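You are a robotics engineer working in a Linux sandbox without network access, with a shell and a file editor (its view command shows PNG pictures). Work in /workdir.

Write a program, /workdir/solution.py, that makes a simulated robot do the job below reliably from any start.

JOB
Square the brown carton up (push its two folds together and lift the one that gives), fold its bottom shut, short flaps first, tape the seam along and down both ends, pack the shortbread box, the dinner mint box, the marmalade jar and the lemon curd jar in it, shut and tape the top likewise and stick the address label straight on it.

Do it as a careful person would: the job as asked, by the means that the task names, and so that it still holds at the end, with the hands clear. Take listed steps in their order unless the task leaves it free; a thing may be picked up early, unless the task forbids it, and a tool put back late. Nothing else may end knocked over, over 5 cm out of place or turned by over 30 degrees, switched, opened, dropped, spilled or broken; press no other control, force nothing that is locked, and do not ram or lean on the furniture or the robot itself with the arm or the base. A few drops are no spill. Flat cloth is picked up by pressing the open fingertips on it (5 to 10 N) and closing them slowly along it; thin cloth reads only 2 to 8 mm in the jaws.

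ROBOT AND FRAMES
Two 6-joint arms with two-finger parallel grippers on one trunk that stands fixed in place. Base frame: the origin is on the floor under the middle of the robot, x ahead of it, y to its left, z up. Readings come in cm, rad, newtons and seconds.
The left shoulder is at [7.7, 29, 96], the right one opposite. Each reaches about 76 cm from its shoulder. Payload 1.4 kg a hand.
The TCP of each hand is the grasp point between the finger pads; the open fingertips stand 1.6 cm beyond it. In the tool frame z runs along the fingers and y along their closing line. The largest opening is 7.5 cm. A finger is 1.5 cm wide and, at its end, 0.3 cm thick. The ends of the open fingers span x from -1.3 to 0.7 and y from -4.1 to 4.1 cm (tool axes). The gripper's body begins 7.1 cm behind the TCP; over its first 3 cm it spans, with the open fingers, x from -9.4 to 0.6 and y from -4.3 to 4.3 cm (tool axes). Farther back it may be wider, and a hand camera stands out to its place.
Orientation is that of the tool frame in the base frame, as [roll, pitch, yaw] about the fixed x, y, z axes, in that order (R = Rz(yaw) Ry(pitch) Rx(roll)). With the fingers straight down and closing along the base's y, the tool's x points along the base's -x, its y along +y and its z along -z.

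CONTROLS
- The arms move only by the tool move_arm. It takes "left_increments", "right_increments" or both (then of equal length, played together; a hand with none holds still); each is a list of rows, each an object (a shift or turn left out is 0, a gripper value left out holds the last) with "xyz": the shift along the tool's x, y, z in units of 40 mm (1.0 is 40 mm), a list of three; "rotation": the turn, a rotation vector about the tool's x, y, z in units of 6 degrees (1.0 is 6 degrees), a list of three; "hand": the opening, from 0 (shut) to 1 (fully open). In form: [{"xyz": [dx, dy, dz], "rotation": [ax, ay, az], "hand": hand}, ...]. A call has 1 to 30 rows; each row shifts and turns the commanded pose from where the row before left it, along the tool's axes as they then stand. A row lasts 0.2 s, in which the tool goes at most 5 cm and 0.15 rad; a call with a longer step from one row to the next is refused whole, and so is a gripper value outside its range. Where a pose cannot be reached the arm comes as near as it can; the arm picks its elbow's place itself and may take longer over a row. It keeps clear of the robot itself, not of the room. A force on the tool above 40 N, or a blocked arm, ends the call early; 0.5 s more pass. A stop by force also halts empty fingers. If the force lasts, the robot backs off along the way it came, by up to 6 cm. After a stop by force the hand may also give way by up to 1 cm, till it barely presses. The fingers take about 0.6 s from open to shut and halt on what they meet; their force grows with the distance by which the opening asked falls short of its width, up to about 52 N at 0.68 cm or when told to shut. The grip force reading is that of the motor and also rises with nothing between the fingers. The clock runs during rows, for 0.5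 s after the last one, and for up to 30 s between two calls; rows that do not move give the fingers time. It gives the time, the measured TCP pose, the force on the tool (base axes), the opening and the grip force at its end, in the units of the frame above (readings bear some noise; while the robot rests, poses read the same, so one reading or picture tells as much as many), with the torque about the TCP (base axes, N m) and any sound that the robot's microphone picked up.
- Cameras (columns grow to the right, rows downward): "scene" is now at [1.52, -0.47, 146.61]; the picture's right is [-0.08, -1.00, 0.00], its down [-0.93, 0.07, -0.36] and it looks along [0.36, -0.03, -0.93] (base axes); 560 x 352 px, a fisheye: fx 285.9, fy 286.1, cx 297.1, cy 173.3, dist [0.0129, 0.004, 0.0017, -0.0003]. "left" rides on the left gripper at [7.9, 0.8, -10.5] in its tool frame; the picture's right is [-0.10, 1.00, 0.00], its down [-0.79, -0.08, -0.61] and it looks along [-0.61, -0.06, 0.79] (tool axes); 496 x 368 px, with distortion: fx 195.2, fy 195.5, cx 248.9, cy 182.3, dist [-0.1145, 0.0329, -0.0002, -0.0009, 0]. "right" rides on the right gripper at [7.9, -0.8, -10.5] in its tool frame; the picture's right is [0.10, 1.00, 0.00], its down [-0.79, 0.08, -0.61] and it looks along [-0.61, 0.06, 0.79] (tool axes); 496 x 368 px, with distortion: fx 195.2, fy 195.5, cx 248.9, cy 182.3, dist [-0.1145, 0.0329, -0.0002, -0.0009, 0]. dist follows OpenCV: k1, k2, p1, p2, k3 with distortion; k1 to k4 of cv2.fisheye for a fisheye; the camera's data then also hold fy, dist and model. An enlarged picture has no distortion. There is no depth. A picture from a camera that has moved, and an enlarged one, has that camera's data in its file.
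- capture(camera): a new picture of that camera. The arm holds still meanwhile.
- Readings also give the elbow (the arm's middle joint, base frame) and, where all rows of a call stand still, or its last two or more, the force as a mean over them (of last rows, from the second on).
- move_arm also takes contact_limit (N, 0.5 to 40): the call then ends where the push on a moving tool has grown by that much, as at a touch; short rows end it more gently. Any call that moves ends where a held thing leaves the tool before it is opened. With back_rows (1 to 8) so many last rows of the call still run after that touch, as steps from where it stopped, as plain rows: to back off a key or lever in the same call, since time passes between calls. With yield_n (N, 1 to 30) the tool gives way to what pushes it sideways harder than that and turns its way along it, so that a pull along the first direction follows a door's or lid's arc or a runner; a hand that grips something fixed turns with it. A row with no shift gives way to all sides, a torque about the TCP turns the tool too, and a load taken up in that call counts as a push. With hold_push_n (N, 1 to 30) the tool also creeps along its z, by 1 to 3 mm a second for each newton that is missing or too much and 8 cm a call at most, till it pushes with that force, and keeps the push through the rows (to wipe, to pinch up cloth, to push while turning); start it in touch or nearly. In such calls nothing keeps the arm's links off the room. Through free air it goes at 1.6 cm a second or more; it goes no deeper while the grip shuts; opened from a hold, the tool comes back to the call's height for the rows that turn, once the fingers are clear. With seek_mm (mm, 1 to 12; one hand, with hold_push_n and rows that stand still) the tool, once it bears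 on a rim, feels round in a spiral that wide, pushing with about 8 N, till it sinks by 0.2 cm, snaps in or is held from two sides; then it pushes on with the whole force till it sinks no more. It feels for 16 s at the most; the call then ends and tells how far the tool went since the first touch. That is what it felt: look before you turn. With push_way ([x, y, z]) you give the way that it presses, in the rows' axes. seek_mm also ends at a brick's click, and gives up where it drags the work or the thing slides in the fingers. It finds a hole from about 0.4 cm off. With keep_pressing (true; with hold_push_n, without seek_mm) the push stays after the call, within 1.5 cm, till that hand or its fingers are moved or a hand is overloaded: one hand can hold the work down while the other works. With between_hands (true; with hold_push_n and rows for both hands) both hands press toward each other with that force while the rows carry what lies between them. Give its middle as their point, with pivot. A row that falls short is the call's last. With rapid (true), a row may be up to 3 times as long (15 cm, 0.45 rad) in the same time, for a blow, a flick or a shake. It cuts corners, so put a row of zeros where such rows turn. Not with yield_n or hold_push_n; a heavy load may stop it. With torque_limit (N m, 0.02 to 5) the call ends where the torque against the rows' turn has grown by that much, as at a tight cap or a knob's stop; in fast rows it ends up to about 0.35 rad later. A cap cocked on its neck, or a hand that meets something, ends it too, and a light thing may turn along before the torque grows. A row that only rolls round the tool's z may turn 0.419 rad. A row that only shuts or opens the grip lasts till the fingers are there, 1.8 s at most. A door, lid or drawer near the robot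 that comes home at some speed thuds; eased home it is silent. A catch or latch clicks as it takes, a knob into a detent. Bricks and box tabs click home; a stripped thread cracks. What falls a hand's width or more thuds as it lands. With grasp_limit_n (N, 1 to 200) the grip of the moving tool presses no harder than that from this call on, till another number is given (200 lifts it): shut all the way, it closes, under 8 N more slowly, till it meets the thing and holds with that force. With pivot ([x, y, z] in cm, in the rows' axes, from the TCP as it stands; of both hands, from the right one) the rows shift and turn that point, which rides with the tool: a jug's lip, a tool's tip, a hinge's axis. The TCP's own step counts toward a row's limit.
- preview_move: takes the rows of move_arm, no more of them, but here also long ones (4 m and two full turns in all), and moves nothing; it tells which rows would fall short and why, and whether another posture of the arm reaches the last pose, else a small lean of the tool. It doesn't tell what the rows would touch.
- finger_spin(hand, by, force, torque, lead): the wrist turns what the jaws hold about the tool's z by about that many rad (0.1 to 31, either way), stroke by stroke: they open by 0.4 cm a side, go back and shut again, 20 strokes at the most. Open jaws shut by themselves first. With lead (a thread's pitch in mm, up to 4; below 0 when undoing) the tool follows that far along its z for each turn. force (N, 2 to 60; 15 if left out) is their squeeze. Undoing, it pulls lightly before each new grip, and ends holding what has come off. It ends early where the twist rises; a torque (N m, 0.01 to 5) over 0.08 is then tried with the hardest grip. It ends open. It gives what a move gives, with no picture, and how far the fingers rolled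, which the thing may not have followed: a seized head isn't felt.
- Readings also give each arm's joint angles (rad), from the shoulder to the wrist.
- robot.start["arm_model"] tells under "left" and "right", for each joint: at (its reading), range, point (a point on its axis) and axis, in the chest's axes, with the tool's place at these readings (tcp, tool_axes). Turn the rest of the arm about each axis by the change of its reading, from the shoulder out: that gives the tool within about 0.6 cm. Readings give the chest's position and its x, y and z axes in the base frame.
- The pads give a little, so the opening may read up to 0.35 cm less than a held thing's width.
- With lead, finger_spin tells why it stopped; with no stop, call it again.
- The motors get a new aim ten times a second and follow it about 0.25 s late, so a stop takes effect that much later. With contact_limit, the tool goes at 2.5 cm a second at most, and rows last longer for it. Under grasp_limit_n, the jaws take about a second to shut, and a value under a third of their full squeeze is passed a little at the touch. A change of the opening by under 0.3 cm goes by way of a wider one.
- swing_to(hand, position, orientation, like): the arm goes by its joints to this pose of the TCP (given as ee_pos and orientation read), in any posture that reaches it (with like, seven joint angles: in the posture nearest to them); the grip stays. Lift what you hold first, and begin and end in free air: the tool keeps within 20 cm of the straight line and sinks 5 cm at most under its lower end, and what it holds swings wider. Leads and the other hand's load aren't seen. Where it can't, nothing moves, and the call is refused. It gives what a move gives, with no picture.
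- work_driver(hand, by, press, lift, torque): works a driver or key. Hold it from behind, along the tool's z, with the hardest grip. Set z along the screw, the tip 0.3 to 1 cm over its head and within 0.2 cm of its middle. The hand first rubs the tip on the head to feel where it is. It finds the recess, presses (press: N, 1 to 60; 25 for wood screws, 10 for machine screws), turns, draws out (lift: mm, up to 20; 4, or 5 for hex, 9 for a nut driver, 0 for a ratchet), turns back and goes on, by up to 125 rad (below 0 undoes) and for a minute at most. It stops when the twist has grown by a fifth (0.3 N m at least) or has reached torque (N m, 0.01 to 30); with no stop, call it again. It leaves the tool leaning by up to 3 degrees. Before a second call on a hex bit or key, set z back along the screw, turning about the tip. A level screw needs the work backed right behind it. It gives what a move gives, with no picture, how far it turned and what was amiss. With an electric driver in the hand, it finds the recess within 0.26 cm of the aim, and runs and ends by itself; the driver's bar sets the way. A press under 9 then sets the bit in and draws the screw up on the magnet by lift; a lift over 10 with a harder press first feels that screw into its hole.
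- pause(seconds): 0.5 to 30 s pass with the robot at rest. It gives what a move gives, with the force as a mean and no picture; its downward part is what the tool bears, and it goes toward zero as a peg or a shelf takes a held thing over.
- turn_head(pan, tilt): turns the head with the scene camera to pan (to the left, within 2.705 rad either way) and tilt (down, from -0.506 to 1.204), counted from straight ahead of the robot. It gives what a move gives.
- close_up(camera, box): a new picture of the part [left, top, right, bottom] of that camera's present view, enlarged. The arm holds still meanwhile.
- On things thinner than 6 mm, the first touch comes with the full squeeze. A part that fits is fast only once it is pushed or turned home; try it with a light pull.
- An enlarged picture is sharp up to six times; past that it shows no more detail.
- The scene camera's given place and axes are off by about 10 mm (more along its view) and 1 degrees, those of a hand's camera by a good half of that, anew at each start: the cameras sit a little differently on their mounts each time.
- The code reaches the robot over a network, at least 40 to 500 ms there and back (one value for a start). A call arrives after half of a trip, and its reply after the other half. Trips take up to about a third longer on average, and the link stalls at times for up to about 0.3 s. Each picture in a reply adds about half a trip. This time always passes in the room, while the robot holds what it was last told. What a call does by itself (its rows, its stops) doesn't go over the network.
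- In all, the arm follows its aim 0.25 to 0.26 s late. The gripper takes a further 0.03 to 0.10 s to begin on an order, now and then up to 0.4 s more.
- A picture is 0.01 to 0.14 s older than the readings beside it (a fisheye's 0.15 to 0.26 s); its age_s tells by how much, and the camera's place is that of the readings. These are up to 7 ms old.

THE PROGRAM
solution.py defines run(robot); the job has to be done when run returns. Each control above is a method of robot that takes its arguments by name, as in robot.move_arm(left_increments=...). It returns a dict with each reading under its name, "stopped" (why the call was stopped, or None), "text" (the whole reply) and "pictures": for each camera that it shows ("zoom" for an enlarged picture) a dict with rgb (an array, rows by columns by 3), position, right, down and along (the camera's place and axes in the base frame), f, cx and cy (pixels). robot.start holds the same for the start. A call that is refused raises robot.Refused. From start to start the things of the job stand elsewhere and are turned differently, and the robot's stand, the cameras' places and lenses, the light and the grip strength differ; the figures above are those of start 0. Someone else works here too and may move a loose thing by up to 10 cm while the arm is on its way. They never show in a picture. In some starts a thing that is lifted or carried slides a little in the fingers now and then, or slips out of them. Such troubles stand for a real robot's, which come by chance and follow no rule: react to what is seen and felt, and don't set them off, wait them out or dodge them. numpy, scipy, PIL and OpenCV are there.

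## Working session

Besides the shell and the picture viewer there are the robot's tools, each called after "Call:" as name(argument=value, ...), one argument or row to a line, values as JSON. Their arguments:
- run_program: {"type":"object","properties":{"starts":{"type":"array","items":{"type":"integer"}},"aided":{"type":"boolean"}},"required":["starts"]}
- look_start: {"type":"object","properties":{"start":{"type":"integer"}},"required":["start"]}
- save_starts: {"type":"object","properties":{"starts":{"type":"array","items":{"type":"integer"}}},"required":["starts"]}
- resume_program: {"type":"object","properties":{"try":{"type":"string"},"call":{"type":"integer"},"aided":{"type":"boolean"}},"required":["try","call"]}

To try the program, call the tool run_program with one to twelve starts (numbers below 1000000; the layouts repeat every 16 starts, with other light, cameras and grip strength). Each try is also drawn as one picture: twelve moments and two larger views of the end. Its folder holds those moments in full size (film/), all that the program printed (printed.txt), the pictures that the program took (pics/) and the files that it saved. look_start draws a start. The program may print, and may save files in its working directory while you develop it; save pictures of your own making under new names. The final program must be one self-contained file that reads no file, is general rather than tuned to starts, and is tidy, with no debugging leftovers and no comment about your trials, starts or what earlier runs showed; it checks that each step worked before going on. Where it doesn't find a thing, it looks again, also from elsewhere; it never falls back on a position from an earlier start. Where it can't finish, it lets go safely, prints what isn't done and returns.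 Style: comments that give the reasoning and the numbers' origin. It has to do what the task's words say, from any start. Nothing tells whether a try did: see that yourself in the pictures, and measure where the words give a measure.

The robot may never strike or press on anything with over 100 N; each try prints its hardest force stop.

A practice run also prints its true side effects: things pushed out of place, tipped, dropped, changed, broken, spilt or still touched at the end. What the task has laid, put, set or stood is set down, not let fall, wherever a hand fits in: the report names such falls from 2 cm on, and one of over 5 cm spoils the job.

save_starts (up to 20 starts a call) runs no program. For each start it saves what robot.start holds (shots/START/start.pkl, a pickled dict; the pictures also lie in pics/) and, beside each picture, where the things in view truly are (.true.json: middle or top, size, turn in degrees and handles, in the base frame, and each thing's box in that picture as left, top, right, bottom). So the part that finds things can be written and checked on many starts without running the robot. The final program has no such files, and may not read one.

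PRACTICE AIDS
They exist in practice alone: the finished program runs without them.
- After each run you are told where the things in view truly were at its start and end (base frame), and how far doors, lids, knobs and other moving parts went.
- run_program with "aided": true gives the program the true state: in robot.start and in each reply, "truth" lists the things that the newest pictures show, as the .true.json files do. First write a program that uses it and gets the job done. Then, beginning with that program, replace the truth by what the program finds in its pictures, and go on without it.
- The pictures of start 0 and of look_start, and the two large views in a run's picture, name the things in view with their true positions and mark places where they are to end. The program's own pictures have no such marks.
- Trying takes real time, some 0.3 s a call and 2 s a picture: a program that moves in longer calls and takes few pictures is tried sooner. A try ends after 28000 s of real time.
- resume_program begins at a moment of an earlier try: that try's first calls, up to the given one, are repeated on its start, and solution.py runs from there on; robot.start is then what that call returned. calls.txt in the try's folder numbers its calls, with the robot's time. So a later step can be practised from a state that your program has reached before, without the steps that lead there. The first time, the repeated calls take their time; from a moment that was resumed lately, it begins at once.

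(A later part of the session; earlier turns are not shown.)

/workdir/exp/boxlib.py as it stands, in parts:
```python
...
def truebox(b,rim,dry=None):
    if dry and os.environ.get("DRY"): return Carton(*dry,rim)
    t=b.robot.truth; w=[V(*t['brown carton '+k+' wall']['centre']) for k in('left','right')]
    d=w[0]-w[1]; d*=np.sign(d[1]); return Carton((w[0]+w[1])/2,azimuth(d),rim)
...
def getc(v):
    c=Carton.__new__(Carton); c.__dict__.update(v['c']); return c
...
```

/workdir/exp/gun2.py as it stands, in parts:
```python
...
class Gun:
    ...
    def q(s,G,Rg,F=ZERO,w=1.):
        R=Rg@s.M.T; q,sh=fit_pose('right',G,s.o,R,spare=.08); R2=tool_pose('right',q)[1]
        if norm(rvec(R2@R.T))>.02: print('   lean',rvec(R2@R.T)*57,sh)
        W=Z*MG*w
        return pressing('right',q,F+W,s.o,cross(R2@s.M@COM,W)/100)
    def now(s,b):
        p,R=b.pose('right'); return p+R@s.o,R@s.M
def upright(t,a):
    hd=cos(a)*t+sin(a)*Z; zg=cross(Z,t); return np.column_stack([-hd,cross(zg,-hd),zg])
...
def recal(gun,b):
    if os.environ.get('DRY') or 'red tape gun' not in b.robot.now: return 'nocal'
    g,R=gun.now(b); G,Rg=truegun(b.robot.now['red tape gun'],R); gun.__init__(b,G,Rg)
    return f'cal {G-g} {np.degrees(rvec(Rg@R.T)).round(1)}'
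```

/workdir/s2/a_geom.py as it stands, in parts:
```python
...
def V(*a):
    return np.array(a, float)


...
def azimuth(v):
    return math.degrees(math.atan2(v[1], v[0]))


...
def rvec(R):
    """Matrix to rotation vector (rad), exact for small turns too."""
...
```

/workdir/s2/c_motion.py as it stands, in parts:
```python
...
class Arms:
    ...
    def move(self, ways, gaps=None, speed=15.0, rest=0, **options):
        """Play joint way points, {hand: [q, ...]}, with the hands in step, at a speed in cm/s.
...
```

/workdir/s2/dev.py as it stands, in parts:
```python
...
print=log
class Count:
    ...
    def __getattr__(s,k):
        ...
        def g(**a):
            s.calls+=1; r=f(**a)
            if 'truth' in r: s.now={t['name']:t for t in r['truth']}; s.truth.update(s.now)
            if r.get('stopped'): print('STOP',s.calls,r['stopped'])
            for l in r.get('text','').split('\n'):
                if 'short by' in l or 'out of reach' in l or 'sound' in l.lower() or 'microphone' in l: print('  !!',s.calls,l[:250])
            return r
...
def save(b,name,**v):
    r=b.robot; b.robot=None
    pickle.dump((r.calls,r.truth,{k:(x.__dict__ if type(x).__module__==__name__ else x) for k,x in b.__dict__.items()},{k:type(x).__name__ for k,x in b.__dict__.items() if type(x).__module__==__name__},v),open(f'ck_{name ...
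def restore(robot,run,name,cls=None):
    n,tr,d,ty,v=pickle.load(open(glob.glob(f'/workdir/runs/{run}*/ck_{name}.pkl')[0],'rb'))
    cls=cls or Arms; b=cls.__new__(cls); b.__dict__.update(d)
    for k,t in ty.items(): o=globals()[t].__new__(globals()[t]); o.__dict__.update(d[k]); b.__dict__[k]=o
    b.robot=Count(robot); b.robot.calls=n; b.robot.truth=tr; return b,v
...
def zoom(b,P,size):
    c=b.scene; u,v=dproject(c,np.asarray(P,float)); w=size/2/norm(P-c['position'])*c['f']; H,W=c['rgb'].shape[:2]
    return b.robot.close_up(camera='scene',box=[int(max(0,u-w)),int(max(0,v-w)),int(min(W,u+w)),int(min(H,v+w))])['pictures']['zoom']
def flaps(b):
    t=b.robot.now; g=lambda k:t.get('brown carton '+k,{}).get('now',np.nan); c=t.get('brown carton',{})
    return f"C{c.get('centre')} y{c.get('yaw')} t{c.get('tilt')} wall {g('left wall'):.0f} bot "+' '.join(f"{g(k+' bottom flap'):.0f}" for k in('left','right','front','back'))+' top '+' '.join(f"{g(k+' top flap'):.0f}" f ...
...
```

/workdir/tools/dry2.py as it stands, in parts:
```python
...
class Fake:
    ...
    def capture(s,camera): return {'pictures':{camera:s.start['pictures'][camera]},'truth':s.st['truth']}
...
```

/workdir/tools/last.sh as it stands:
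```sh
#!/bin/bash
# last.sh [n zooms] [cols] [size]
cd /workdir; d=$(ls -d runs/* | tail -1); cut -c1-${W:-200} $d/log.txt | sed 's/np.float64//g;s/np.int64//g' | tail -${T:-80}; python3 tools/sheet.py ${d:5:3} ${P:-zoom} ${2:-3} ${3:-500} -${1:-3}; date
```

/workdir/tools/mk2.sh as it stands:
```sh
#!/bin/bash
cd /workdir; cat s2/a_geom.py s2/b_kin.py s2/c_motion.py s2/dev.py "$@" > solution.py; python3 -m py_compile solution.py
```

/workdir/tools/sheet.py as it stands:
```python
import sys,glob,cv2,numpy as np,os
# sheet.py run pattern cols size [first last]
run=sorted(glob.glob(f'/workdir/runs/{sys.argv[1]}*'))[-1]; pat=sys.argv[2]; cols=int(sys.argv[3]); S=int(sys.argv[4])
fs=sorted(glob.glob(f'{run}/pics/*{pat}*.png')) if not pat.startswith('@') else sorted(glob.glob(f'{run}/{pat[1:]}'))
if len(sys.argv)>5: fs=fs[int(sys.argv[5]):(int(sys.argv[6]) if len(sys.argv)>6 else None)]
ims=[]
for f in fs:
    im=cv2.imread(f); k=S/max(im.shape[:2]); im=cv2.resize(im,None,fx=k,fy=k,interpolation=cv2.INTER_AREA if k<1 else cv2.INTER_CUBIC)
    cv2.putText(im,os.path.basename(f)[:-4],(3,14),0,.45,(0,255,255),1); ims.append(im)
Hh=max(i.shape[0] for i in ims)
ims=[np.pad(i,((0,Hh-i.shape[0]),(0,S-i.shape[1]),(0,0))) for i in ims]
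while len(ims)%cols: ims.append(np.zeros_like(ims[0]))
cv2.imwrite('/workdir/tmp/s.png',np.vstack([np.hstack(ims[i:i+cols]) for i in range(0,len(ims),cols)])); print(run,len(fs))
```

View /workdir/tmp/s.png

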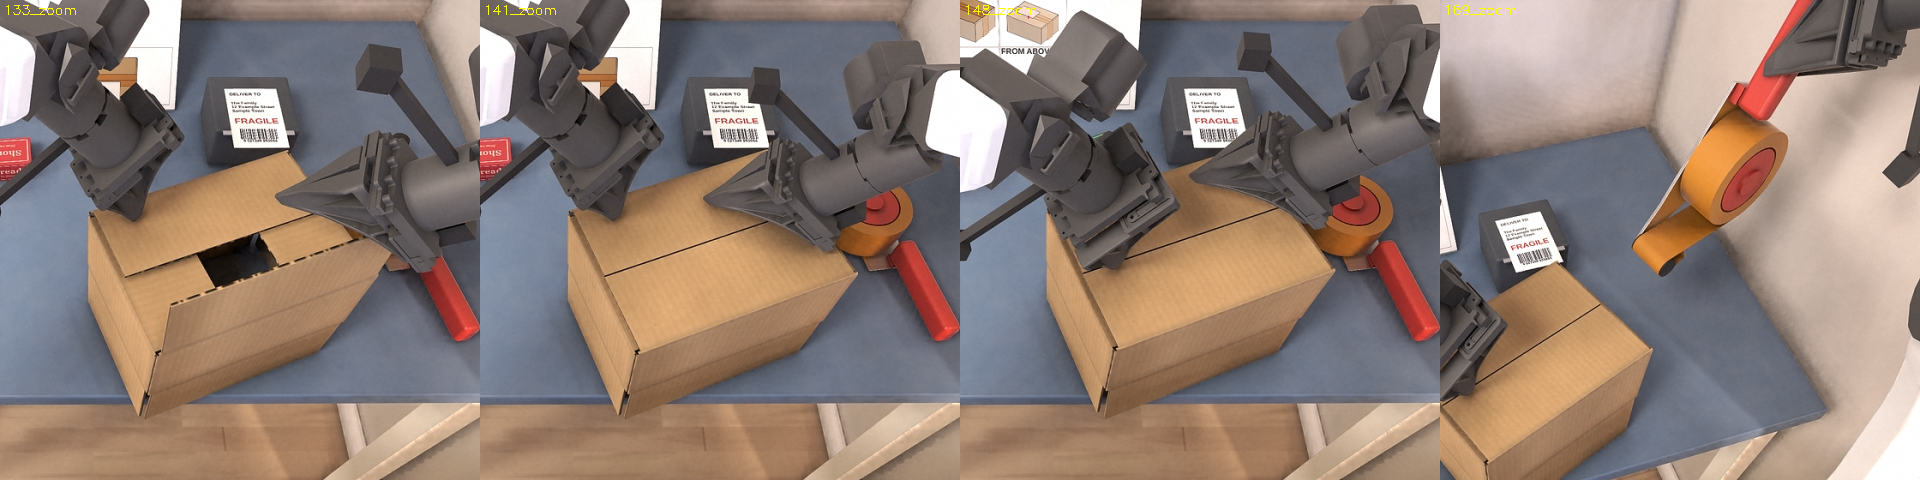

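```bash
cd /workdir; cat >> exp/gun2.py <<'E'
def getgun(v):
    g=Gun.__new__(Gun); g.__dict__.update(v['gun']); return g
def gstep(b,c,gun,tag,u,z,a,Fu=0,Fz=0,pic=0,rest=0,speed=8,also=None):
    S=c.c+c.u*u+Z*z; R=upright(c.u,a)
    try: b.move({'right':[gun.q(S,R,c.u*Fu+Z*Fz)],**(also or {})},speed=speed,rest=rest)
    except Stopped as e: print(e)
    cal=recal(gun,b); g,R2=gun.now(b); d=g-S; r=np.degrees(rvec(R2@R.T))
    print(tag,u,z,a,'err uwz',V(d@c.u,d@c.w,d[2]).round(1),V(r@c.u,r@c.w,r[2]).round(),flaps(b).split(' top')[0],'F',b.last['right_force'],[k for k in b.robot.now if 'tape' in k and 'gun' not in k])
    if pic: zoom(b,g-c.u*3,pic)
E
cat > exp/e30.py <<'E'
def run(robot):
    b,v=restore(robot,'033','hold'); gun=getgun(v); c=truebox(b,92.6); print(c.c,azimuth(c.u),gun.M,gun.o)
    st=lambda *a,**k: gstep(b,c,gun,*a,**k)
    st('go',-17,0,110); st('go',-16,-4.5,110); st('go',-15,-4.5,110); st('touch',-13.4,-4.5,110,3); st('press',-13.4,-4.5,110,7,pic=24,rest=5)
    st('up',-13.4,-2,110,6,2); st('up',-13.4,.4,110,5,2,pic=24); st('edge',-13,1.5,108,4,-3); st('top',-11.5,1.9,105,3,-6,pic=24)
    st('top',-8,1.9,105,3,-8); st('top',-4,1.9,105,3,-8,pic=30)
    save(b,'half',c=c.__dict__,gun=gun.__dict__)
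    print(b.last['text'])
E
tools/mk2.sh exp/boxlib.py exp/gun2.py exp/e30.py; python3 tools/dry2.py 0;  cat tmp/log.txt | cut -c1-120
```

```text
dry ok 16 s 11 calls
[ 40.15 -13.85  92.6 ] 110.96982555246255 [[ 0.85  0.09  0.52]
 [ 0.08 -1.    0.05]
 [ 0.52 -0.01 -0.85]] [17.25  4.66 10.96]
go -17 0 110 err uwz [ 0.   0.1 -0.1] [ 0.  0. -1.] C[32.0, -16.9, 87.6] y-69.0 t90 wall 90 bot 99 98 91 91 F [0.5, -0.3
go -16 -4.5 110 err uwz [-0.  -0.  -0.1] [ 0.  0. -1.] C[32.0, -16.9, 87.6] y-69.0 t90 wall 90 bot 99 98 91 91 F [0.5, -
go -15 -4.5 110 err uwz [-0.   0.1 -0. ] [ 0.  0. -1.] C[32.0, -16.9, 87.6] y-69.0 t90 wall 90 bot 99 98 91 91 F [0.5, -
touch -13.4 -4.5 110 err uwz [ 5.2 -1.4  1.3] [2. 9. 1.] C[32.0, -16.9, 87.6] y-69.0 t90 wall 90 bot 99 98 91 91 F [0.5,
press -13.4 -4.5 110 err uwz [11.7 -3.6  4.2] [ 5. 20.  3.] C[32.0, -16.9, 87.6] y-69.0 t90 wall 90 bot 99 98 91 91 F [0
up -13.4 -2 110 err uwz [10.6 -2.5  4.5] [ 3. 18.  4.] C[32.0, -16.9, 87.6] y-69.0 t90 wall 90 bot 99 98 91 91 F [0.5, -
up -13.4 0.4 110 err uwz [ 9.  -1.8  3.8] [ 2. 15.  3.] C[32.0, -16.9, 87.6] y-69.0 t90 wall 90 bot 99 98 91 91 F [0.5, 
edge -13 1.5 108 err uwz [ 6.  -2.2  0.3] [ 5. 10.  1.] C[32.0, -16.9, 87.6] y-69.0 t90 wall 90 bot 99 98 91 91 F [0.5, 
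top -11.5 1.9 105 err uwz [ 3.8 -2.8 -1.9] [ 7.  7. -0.] C[32.0, -16.9, 87.6] y-69.0 t90 wall 90 bot 99 98 91 91 F [0.5,
top -8 1.9 105 err uwz [ 3.4 -3.8 -2.8] [ 9.  6. -0.] C[32.0, -16.9, 87.6] y-69.0 t90 wall 90 bot 99 98 91 91 F [0.5, -0
top -4 1.9 105 err uwz [ 3.1 -4.  -2.8] [ 9.  6. -0.] C[32.0, -16.9, 87.6] y-69.0 t90 wall 90 bot 99 98 91 91 F [0.5, -0
== ckpt half call 148 t 15.6
```

Call:
resume_program(
  try="033_start0",
  call=133,
  aided=true,
)

```text
start 0: the program ran to its end; ended at 213 s after 15 calls; force stops 0; side effects: gift carton back bottom is still touched; gift carton front bottom is still touched; gift tape gun is still touched; picture: runs/034_start0/film.png
truly, at the start (base frame, cm): shortbread box middle [65.5, 14.0, 75.8], turned 95.0 degrees; brown carton inside top [43.0, 0.0, 82.8], turned -90.0 degrees; dinner mint box middle [66.2, -5.2, 75.5], turned 116.0 degrees; marmalade jar middle [49.9, 34.3, 77.0], turned 111.0 degrees; lemon curd jar middle [41.6, 35.6, 77.0], turned -94.0 degrees; address label middle [68.5, -23.5, 81.5], turned -90.0 degrees; brown carton left bottom flap middle [38.5, 3.5, 74.9], turned to 0.0 degrees (shut 90.0, open 0.0); brown carton front bottom flap middle [38.1, 0.0, 74.2], turned to 0.0 degrees (shut 90.0, open 0.0); brown carton left wall middle [47.5, 3.5, 74.9], turned to 2.0 degrees (shut 90.0, open 0.0); red tape gun middle [51.4, -41.6, 76.9], turned 10.0 degrees; brown carton right bottom flap middle [38.5, -20.5, 74.5], turned to -0.0 degrees (shut 90.0, open 0.0); brown carton left top flap middle [56.5, 3.5, 74.9], turned to 0.0 degrees (shut 90.0, open 0.0); brown carton back bottom flap middle [38.1, -17.0, 75.2], turned to 0.0 degrees (shut 90.0, open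 0.0); brown carton back wall middle [47.5, -17.0, 75.2], turned to 178.0 degrees (shut 90.0, open 0.0); microwave timer dial middle [58.0, 46.6, 100.7], turned to 0.0 degrees (shut 0.0, open 300.0); microwave power dial middle [58.0, 46.6, 110.4], turned to 180.0 degrees (shut 0.0, open 180.0)
truly, at the end (base frame, cm): brown carton middle [32.0, -16.9, 87.6], turned -69.0 degrees; shortbread box middle [65.5, 14.0, 75.8], turned 95.0 degrees; brown carton inside top [40.1, -13.8, 92.1], turned -69.0 degrees; dinner mint box middle [66.2, -5.2, 75.5], turned 116.0 degrees; marmalade jar middle [49.9, 34.3, 77.0], turned 111.0 degrees; lemon curd jar middle [41.6, 35.6, 77.0], turned -94.0 degrees; address label middle [68.5, -23.5, 81.5], turned -90.0 degrees; brown carton left bottom flap middle [37.3, -6.5, 91.7], turned to 97.8 degrees (shut 90.0, open 0.0); brown carton left wall middle [35.8, -2.5, 87.6], turned to 89.7 degrees (shut 90.0, open 0.0); red tape gun middle [43.5, -23.9, 105.6], turned 122.0 degrees; brown carton back bottom flap middle [44.2, -12.3, 92.7], turned to 90.6 degrees (shut 90.0, open 0.0); brown carton front bottom flap middle [36.0, -15.4, 92.6], turned to 90.7 degrees (shut 90.0, open 0.0); brown carton back wall middle [48.2, -10.8, 87.6], turned to 90.3 degrees (shut 90.0, open 0.0); brown carton left top flap middle [35.8, -2.5, 78.6], turned to 0.0 degrees (shut 90.0, open 0.0); brown carton right bottom flap middle [42.9, -21.2, 91.8], turned to 96.9 degrees (shut 90.0, open 0.0); brown carton front top flap middle [31.8, -17.0, 78.3], turned to -2.1 degrees (shut 90.0, open 0.0)
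truly, parts that move: brown carton left bottom flap turns from 90 (shut) to 0 (open) degrees: 0 at the start, 0 to 99.6 on the way, 97.8 at the end; brown carton front bottom flap turns from 90 (shut) to 0 (open) degrees: 0 at the start, -0.2 to 90.8 on the way, 90.7 at the end; brown carton left wall turns from 90 (shut) to 0 (open) degrees: 2 at the start, 2 to 89.7 on the way, 89.7 at the end; brown carton right bottom flap turns from 90 (shut) to 0 (open) degrees: -0 at the start, -0 to 98.7 on the way, 96.9 at the end; brown carton left top flap turns from 90 (shut) to 0 (open) degrees: 0 at the start, 0 to 0 on the way, 0 at the end; brown carton back bottom flap turns from 90 (shut) to 0 (open) degrees: 0 at the start, -1.3 to 90.7 on the way, 90.6 at the end; brown carton back wall turns from 90 (shut) to 0 (open) degrees: 178 at the start, 90.3 to 178 on the way, 90.3 at the end; microwave timer dial turns from 0 (shut) to 300 (open) degrees: 0 at the start, 0 to 0 on the way, 0 at the end
```

```bash
cd /workdir; T=45 W=190 tools/last.sh 4 4 480
```

```text
[ 40.15 -13.85  92.6 ] 110.96982555246255 [[ 0.85  0.09  0.52]
 [ 0.08 -1.    0.05]
 [ 0.52 -0.01 -0.85]] [17.25  4.66 10.96]
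go -17 0 110 err uwz [-0.8 -9.3  2.3] [21.  0. 12.] C[32.0, -16.9, 87.6] y-69.0 t90 wall 90 bot 99 98 91 91 F [4.1, -2.9, -0.2] []
go -16 -4.5 110 err uwz [0.1 0.1 0. ] [ 1.  0. -2.] C[32.0, -16.9, 87.6] y-69.0 t90 wall 90 bot 99 98 91 91 F [3.6, -1.2, -2.9] []
go -15 -4.5 110 err uwz [-0.2 -0.2  0.1] [0. 0. 1.] C[32.0, -16.9, 87.6] y-69.0 t90 wall 90 bot 99 98 91 91 F [1.4, -1.1, -3.2] []
touch -13.4 -4.5 110 err uwz [-0.2  0.3  0.4] [ 0.  0. -1.] C[32.0, -16.9, 87.6] y-69.0 t90 wall 90 bot 99 98 91 91 F [1.8, -4.2, -3.3] []
press -13.4 -4.5 110 err uwz [-0.1  0.6  0.3] [-0. -1. -2.] C[32.0, -16.9, 87.7] y-69.0 t90 wall 90 bot 99 98 91 91 F [2.2, -5.1, -3.0] []
up -13.4 -2 110 err uwz [-0.1  0.4  0.4] [-1. -0.  1.] C[31.9, -16.8, 87.7] y-69.0 t90 wall 90 bot 98 98 91 91 F [3.5, -4.4, -7.4] []
up -13.4 0.4 110 err uwz [ 5.1 -1.3  1.7] [1. 8. 4.] C[32.0, -16.9, 87.6] y-69.0 t90 wall 90 bot 98 97 91 91 F [-3.3, 2.5, -7.2] []
edge -13 1.5 108 err uwz [ 5.6 -2.2 -0.1] [ 3. 10.  5.] C[32.0, -16.9, 87.6] y-69.0 t90 wall 90 bot 98 97 91 91 F [0.1, -0.9, -6.8] []
top -11.5 1.9 105 err uwz [ 4.4 -2.  -0.5] [4. 7. 3.] C[32.0, -16.9, 87.6] y-69.0 t90 wall 90 bot 98 97 91 91 F [-1.6, 0.1, -2.2] []
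top -8 1.9 105 err uwz [ 3.5 -1.7 -0.4] [3. 6. 3.] C[32.0, -16.9, 87.6] y-69.0 t90 wall 90 bot 98 97 91 91 F [1.4, -1.7, 6.4] []
top -4 1.9 105 err uwz [ 2.9 -1.6 -0.4] [3. 5. 3.] C[32.0, -16.9, 87.6] y-69.0 t90 wall 90 bot 98 97 91 91 F [-1.1, -1.5, 2.1] []
== ckpt half call 148 t 212.9
time: 212.9
left_ee_pos: [38.04, -5.4, 94.94]
left_orientation: [-3.131, 0.673, 1.899]
left_force: [-1.5, 2.1, 19.4]
left_torque: [0.15, 0.02, 0.02]
left_finger_gap: 4.95
left_grasp_force: 0.1
left_joint angles: [0.764, 0.401, 0.0, 1.553, 0.576, 1.271, -0.386]
left_elbow: [14.89, 21.5, 120.3]
right_ee_pos: [44.67, -24.04, 112.07]
right_orientation: [2.107, 1.248, 2.52]
right_force: [-1.1, -1.5, 2.1]
right_torque: [0.49, 0.14, 0.03]
right_finger_gap: 2.18
right_grasp_force: 52.2
right_joint angles: [-0.073, -0.367, 0.0, 2.192, -0.068, 1.068, 0.19]
right_elbow: [-1.49, -29.49, 120.6]
right joints allow a turn about the tool's z of: [1.92, -2.094]
chest position: [-0.02, -0.01, 96.01]
chest axes: [[1.0, 0.0, 0.0003], [0.0, 1.0, -0.0001], [-0.0003, 0.0001, 1.0]]
head pan, tilt: [-0.298, 1.098]
heard: snap
/workdir/runs/034_start0 4
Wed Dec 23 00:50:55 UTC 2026
```

View /workdir/tmp/s.png

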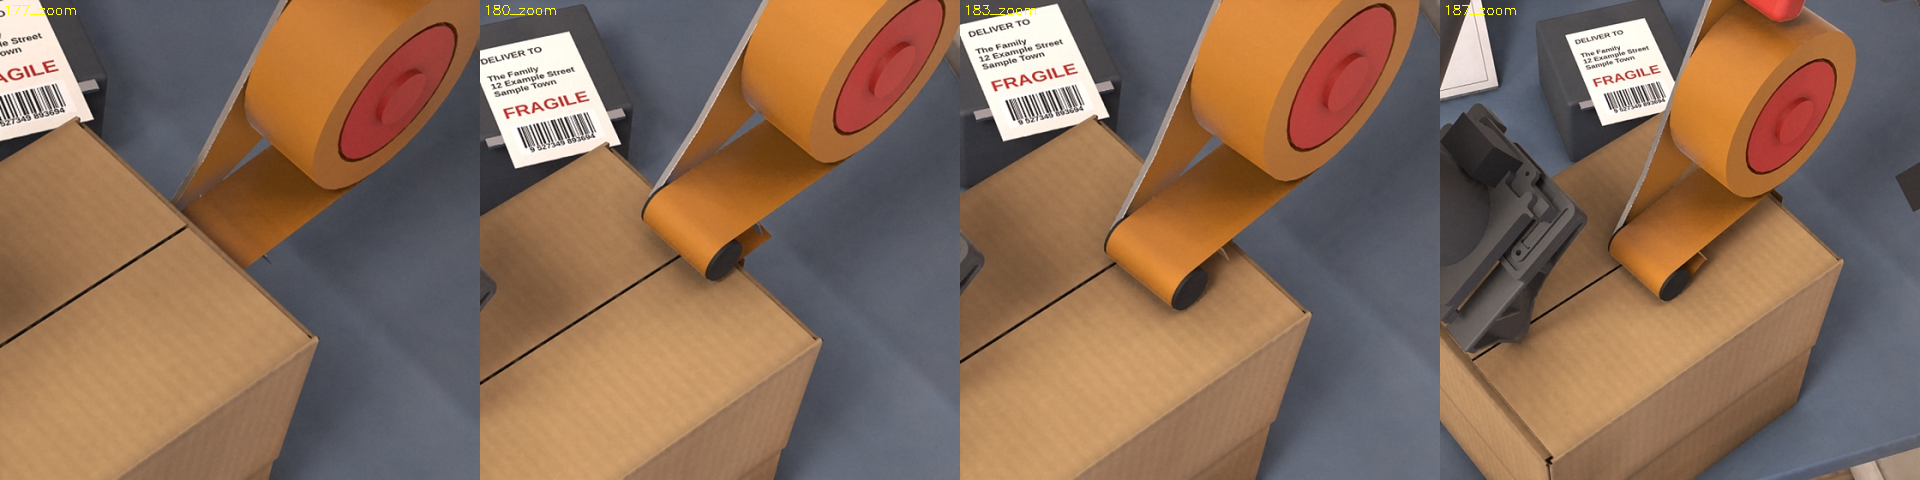

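```bash
cd /workdir; sed -i "s/'sound' in l.lower() or 'microphone' in l/'heard' in l/" s2/dev.py; cat > exp/e31.py <<'E'
def run(robot):
    b,v=restore(robot,'034','half'); gun=getgun(v); c=getc(v); print(gun.M,gun.o, {k:x for k,x in b.last.items() if 'eard' in k or 'ound' in k},list(b.last))
    st=lambda *a,**k: gstep(b,c,gun,*a,**k)
    st('lift',-2,6,95,pic=30); st('away',-22,8,100); zoom(b,c.c-c.u*8,24)
    b.robot.capture(camera='right')
    st('go',-9,6,60); st('go',-11,3,45); st('touch',-11,1.9,45,0,-3); st('press',-11,1.9,45,0,-8,pic=24); st('roll',-9,1.9,45,0,-8,pic=24)
    st('roll',-7,1.9,55,0,-8,pic=24); st('lift',-6,5,60,pic=24)
E
tools/mk2.sh exp/boxlib.py exp/gun2.py exp/e31.py; python3 tools/dry2.py 0; grep -l heard runs/*/* 2>/dev/null | head; cat runs/034*/calls.txt | tail -5
```

```text
dry ok 21 s 9 calls
runs/034_start0/ck_half.pkl
runs/034_start0/log.txt
144 210.4 s move_arm
145 210.5 s close_up
146 211.7 s move_arm
147 212.9 s move_arm
148 213.0 s close_up
```

```bash
cd /workdir; sed -i "s/st('go',-9,6,60); st('go',-11,3,45); st('touch',-11,1.9,45,0,-3); st('press',-11,1.9,45,0,-8,pic=24); st('roll',-9,1.9,45,0,-8,pic=24)/st('go',-11,6,70); st('go',-11,3,68); st('touch',-11,1.9,68,0,-3); st('press',-11,1.9,68,0,-8,pic=24); st('roll',-8,1.9,68,0,-8,pic=24)/; s/st('roll',-7,1.9,55,0,-8,pic=24); st('lift',-6,5,60,pic=24)/st('roll',-5,1.9,75,0,-8,pic=24); st('lift',-4,6,80,pic=24)/" exp/e31.py; tools/mk2.sh exp/boxlib.py exp/gun2.py exp/e31.py; python3 tools/dry2.py 0
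```

```text
dry ok 20 s 9 calls
```

Call:
resume_program(
  try="034_start0",
  call=148,
  aided=true,
)

```text
start 0: the program ran to its end; ended at 232 s after 16 calls; force stops 0; side effects: gift carton back bottom is still touched; gift carton front bottom is still touched; gift tape gun is still touched; picture: runs/035_start0/film.png
truly, at the start (base frame, cm): shortbread box middle [65.5, 14.0, 75.8], turned 95.0 degrees; brown carton inside top [43.0, 0.0, 82.8], turned -90.0 degrees; dinner mint box middle [66.2, -5.2, 75.5], turned 116.0 degrees; marmalade jar middle [49.9, 34.3, 77.0], turned 111.0 degrees; lemon curd jar middle [41.6, 35.6, 77.0], turned -94.0 degrees; address label middle [68.5, -23.5, 81.5], turned -90.0 degrees; brown carton left bottom flap middle [38.5, 3.5, 74.9], turned to 0.0 degrees (shut 90.0, open 0.0); brown carton front bottom flap middle [38.1, 0.0, 74.2], turned to 0.0 degrees (shut 90.0, open 0.0); brown carton left wall middle [47.5, 3.5, 74.9], turned to 2.0 degrees (shut 90.0, open 0.0); red tape gun middle [51.4, -41.6, 76.9], turned 10.0 degrees; brown carton right bottom flap middle [38.5, -20.5, 74.5], turned to -0.0 degrees (shut 90.0, open 0.0); brown carton left top flap middle [56.5, 3.5, 74.9], turned to 0.0 degrees (shut 90.0, open 0.0); brown carton back bottom flap middle [38.1, -17.0, 75.2], turned to 0.0 degrees (shut 90.0, open 0.0); brown carton back wall middle [47.5, -17.0, 75.2], turned to 178.0 degrees (shut 90.0, open 0.0); microwave timer dial middle [58.0, 46.6, 100.7], turned to 0.0 degrees (shut 0.0, open 300.0); microwave power dial middle [58.0, 46.6, 110.4], turned to 180.0 degrees (shut 0.0, open 180.0)
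truly, at the end (base frame, cm): brown carton middle [32.0, -16.9, 87.6], turned -69.0 degrees; shortbread box middle [65.5, 14.0, 75.8], turned 95.0 degrees; brown carton inside top [40.1, -13.8, 92.1], turned -69.0 degrees; dinner mint box middle [66.2, -5.2, 75.5], turned 116.0 degrees; marmalade jar middle [49.9, 34.3, 77.0], turned 111.0 degrees; lemon curd jar middle [41.6, 35.6, 77.0], turned -94.0 degrees; address label middle [68.5, -23.5, 81.5], turned -90.0 degrees; brown carton left bottom flap middle [37.3, -6.5, 91.7], turned to 97.8 degrees (shut 90.0, open 0.0); brown carton left wall middle [35.8, -2.5, 87.6], turned to 89.8 degrees (shut 90.0, open 0.0); red tape gun middle [42.3, -19.8, 113.4], turned -70.0 degrees; brown carton back bottom flap middle [44.2, -12.3, 92.7], turned to 90.7 degrees (shut 90.0, open 0.0); brown carton front bottom flap middle [36.0, -15.4, 92.7], turned to 90.7 degrees (shut 90.0, open 0.0); brown carton back wall middle [48.3, -10.8, 87.6], turned to 90.2 degrees (shut 90.0, open 0.0); brown carton left top flap middle [35.8, -2.5, 78.6], turned to 0.0 degrees (shut 90.0, open 0.0); brown carton right bottom flap middle [42.9, -21.2, 91.8], turned to 97.0 degrees (shut 90.0, open 0.0); brown carton back top flap middle [48.0, -10.9, 78.3], turned to 3.0 degrees (shut 90.0, open 0.0)
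truly, parts that move: brown carton left bottom flap turns from 90 (shut) to 0 (open) degrees: 0 at the start, 0 to 98.9 on the way, 97.8 at the end; brown carton front bottom flap turns from 90 (shut) to 0 (open) degrees: 0 at the start, 0 to 90.7 on the way, 90.7 at the end; brown carton left wall turns from 90 (shut) to 0 (open) degrees: 2 at the start, 2 to 89.8 on the way, 89.8 at the end; brown carton right bottom flap turns from 90 (shut) to 0 (open) degrees: -0 at the start, -0 to 97.7 on the way, 97 at the end; brown carton left top flap turns from 90 (shut) to 0 (open) degrees: 0 at the start, 0 to 0 on the way, 0 at the end; brown carton back bottom flap turns from 90 (shut) to 0 (open) degrees: 0 at the start, 0 to 90.7 on the way, 90.7 at the end; brown carton back wall turns from 90 (shut) to 0 (open) degrees: 178 at the start, 90.2 to 178 on the way, 90.2 at the end; microwave timer dial turns from 0 (shut) to 300 (open) degrees: 0 at the start, 0 to 0 on the way, 0 at the end
```

```bash
cd /workdir; T=45 W=250 tools/last.sh 6 3 480
```

```text
[[ 0.99  0.07  0.11]
 [ 0.08 -1.   -0.01]
 [ 0.11  0.02 -0.99]] [20.06  4.85  1.5 ] {'heard': 'snap'} ['stopped', 'text', 'time', 'left_ee_pos', 'left_orientation', 'left_force', 'left_torque', 'left_finger_gap', 'left_grasp_force', 'left_joint angles', 'left_elbow', 'right_ee_pos', 'right_o
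lift -2 6 95 err uwz [-0.   0.2 -0.3] [ 0. -0. -0.] C[32.0, -16.9, 87.6] y-69.0 t90 wall 90 bot 98 97 91 91 F [3.0, 0.5, -0.2] []
away -22 8 100 err uwz [ 0.3 -0.   0.4] [-1.  1. -1.] C[32.0, -16.9, 87.6] y-69.0 t90 wall 90 bot 98 97 91 91 F [3.0, -1.2, -1.0] []
go -11 6 70 err uwz [-0.2  0.3 -0.3] [ 1. -1.  2.] C[32.0, -16.9, 87.6] y-69.0 t90 wall 90 bot 98 97 91 91 F [1.2, 0.4, -4.1] []
go -11 3 68 err uwz [ 0.2  0.3 -0.2] [ 0.  0. -0.] C[32.0, -16.9, 87.6] y-69.0 t90 wall 90 bot 98 97 91 91 F [2.1, -0.2, 0.6] []
touch -11 1.9 68 err uwz [ 0.2 -0.4 -0.4] [ 1.  0. -1.] C[32.0, -16.9, 87.6] y-69.0 t90 wall 90 bot 98 97 91 91 F [-0.9, -0.3, -4.5] []
  !! 157 heard: rip
press -11 1.9 68 err uwz [ 0.2 -0.3 -0.4] [1. 0. 0.] C[32.0, -16.9, 87.6] y-69.0 t90 wall 90 bot 98 97 91 91 F [-1.9, -0.3, 1.3] []
  !! 159 heard: rip
roll -8 1.9 68 err uwz [-1.  -0.5 -0.4] [ 1. -1. -2.] C[32.0, -16.9, 87.6] y-69.0 t90 wall 90 bot 98 97 91 91 F [2.0, -1.6, 3.3] []
  !! 161 heard: rip
roll -5 1.9 75 err uwz [-0.9 -0.4 -0.4] [ 1. -1. -1.] C[32.0, -16.9, 87.6] y-69.0 t90 wall 90 bot 98 97 91 91 F [-0.8, 0.5, 1.8] []
lift -4 6 80 err uwz [ 0.2 -0.   0. ] [-0.  0. -1.] C[32.0, -16.9, 87.6] y-69.0 t90 wall 90 bot 98 97 91 91 F [0.7, 1.9, -1.4] []
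/workdir/runs/035_start0 6
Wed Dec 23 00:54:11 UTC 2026
```

View /workdir/tmp/s.png

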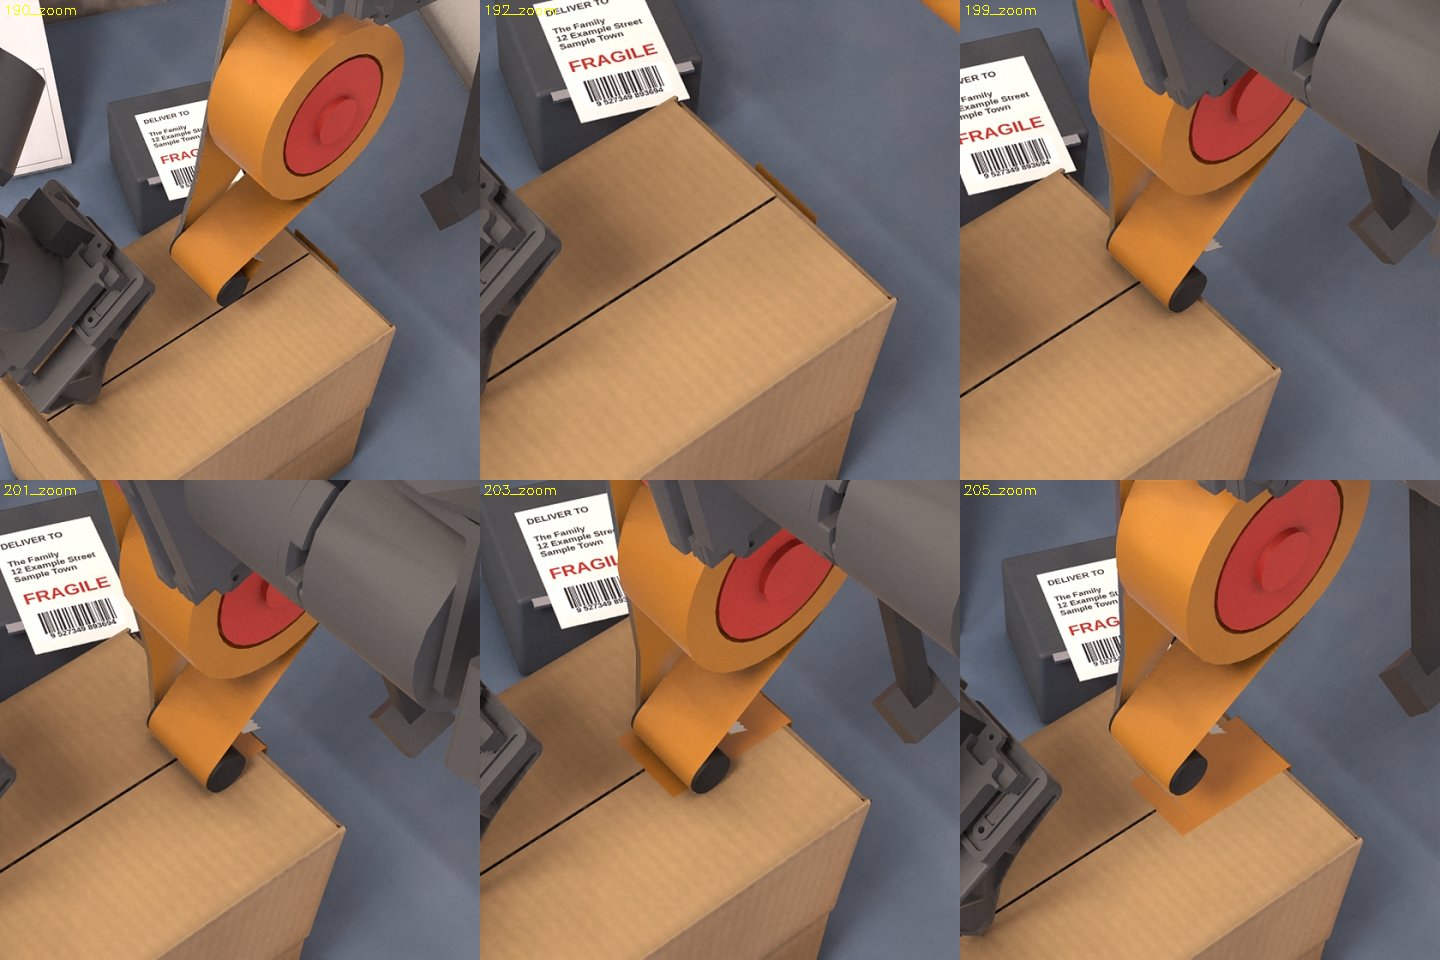

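```bash
cd /workdir; ls runs/035*/pics | tail -20; python3 - <<'E'
import cv2,numpy as np,glob
a=cv2.imread('runs/035_start0/pics/192_zoom.png')[130:330,250:450]
b=cv2.imread('runs/035_start0/pics/203_zoom.png')[200:420,140:400]
c=cv2.imread('runs/035_start0/pics/205_zoom.png')[200:440,150:420]
r=cv2.imread(sorted(glob.glob('runs/035_start0/pics/*right.png'))[-1])
f=lambda i:cv2.resize(i,(int(i.shape[1]*420/i.shape[0]),420),interpolation=cv2.INTER_CUBIC)
cv2.imwrite('tmp/s.png',np.hstack([f(a),f(b),f(c),f(r)]))
E
```

```text
188_zoom.json
188_zoom.png
190_zoom.json
190_zoom.png
192_zoom.json
192_zoom.png
193_right.json
193_right.png
199_zoom.json
199_zoom.png
201_zoom.json
201_zoom.png
203_zoom.json
203_zoom.png
205_zoom.json
205_zoom.png
```

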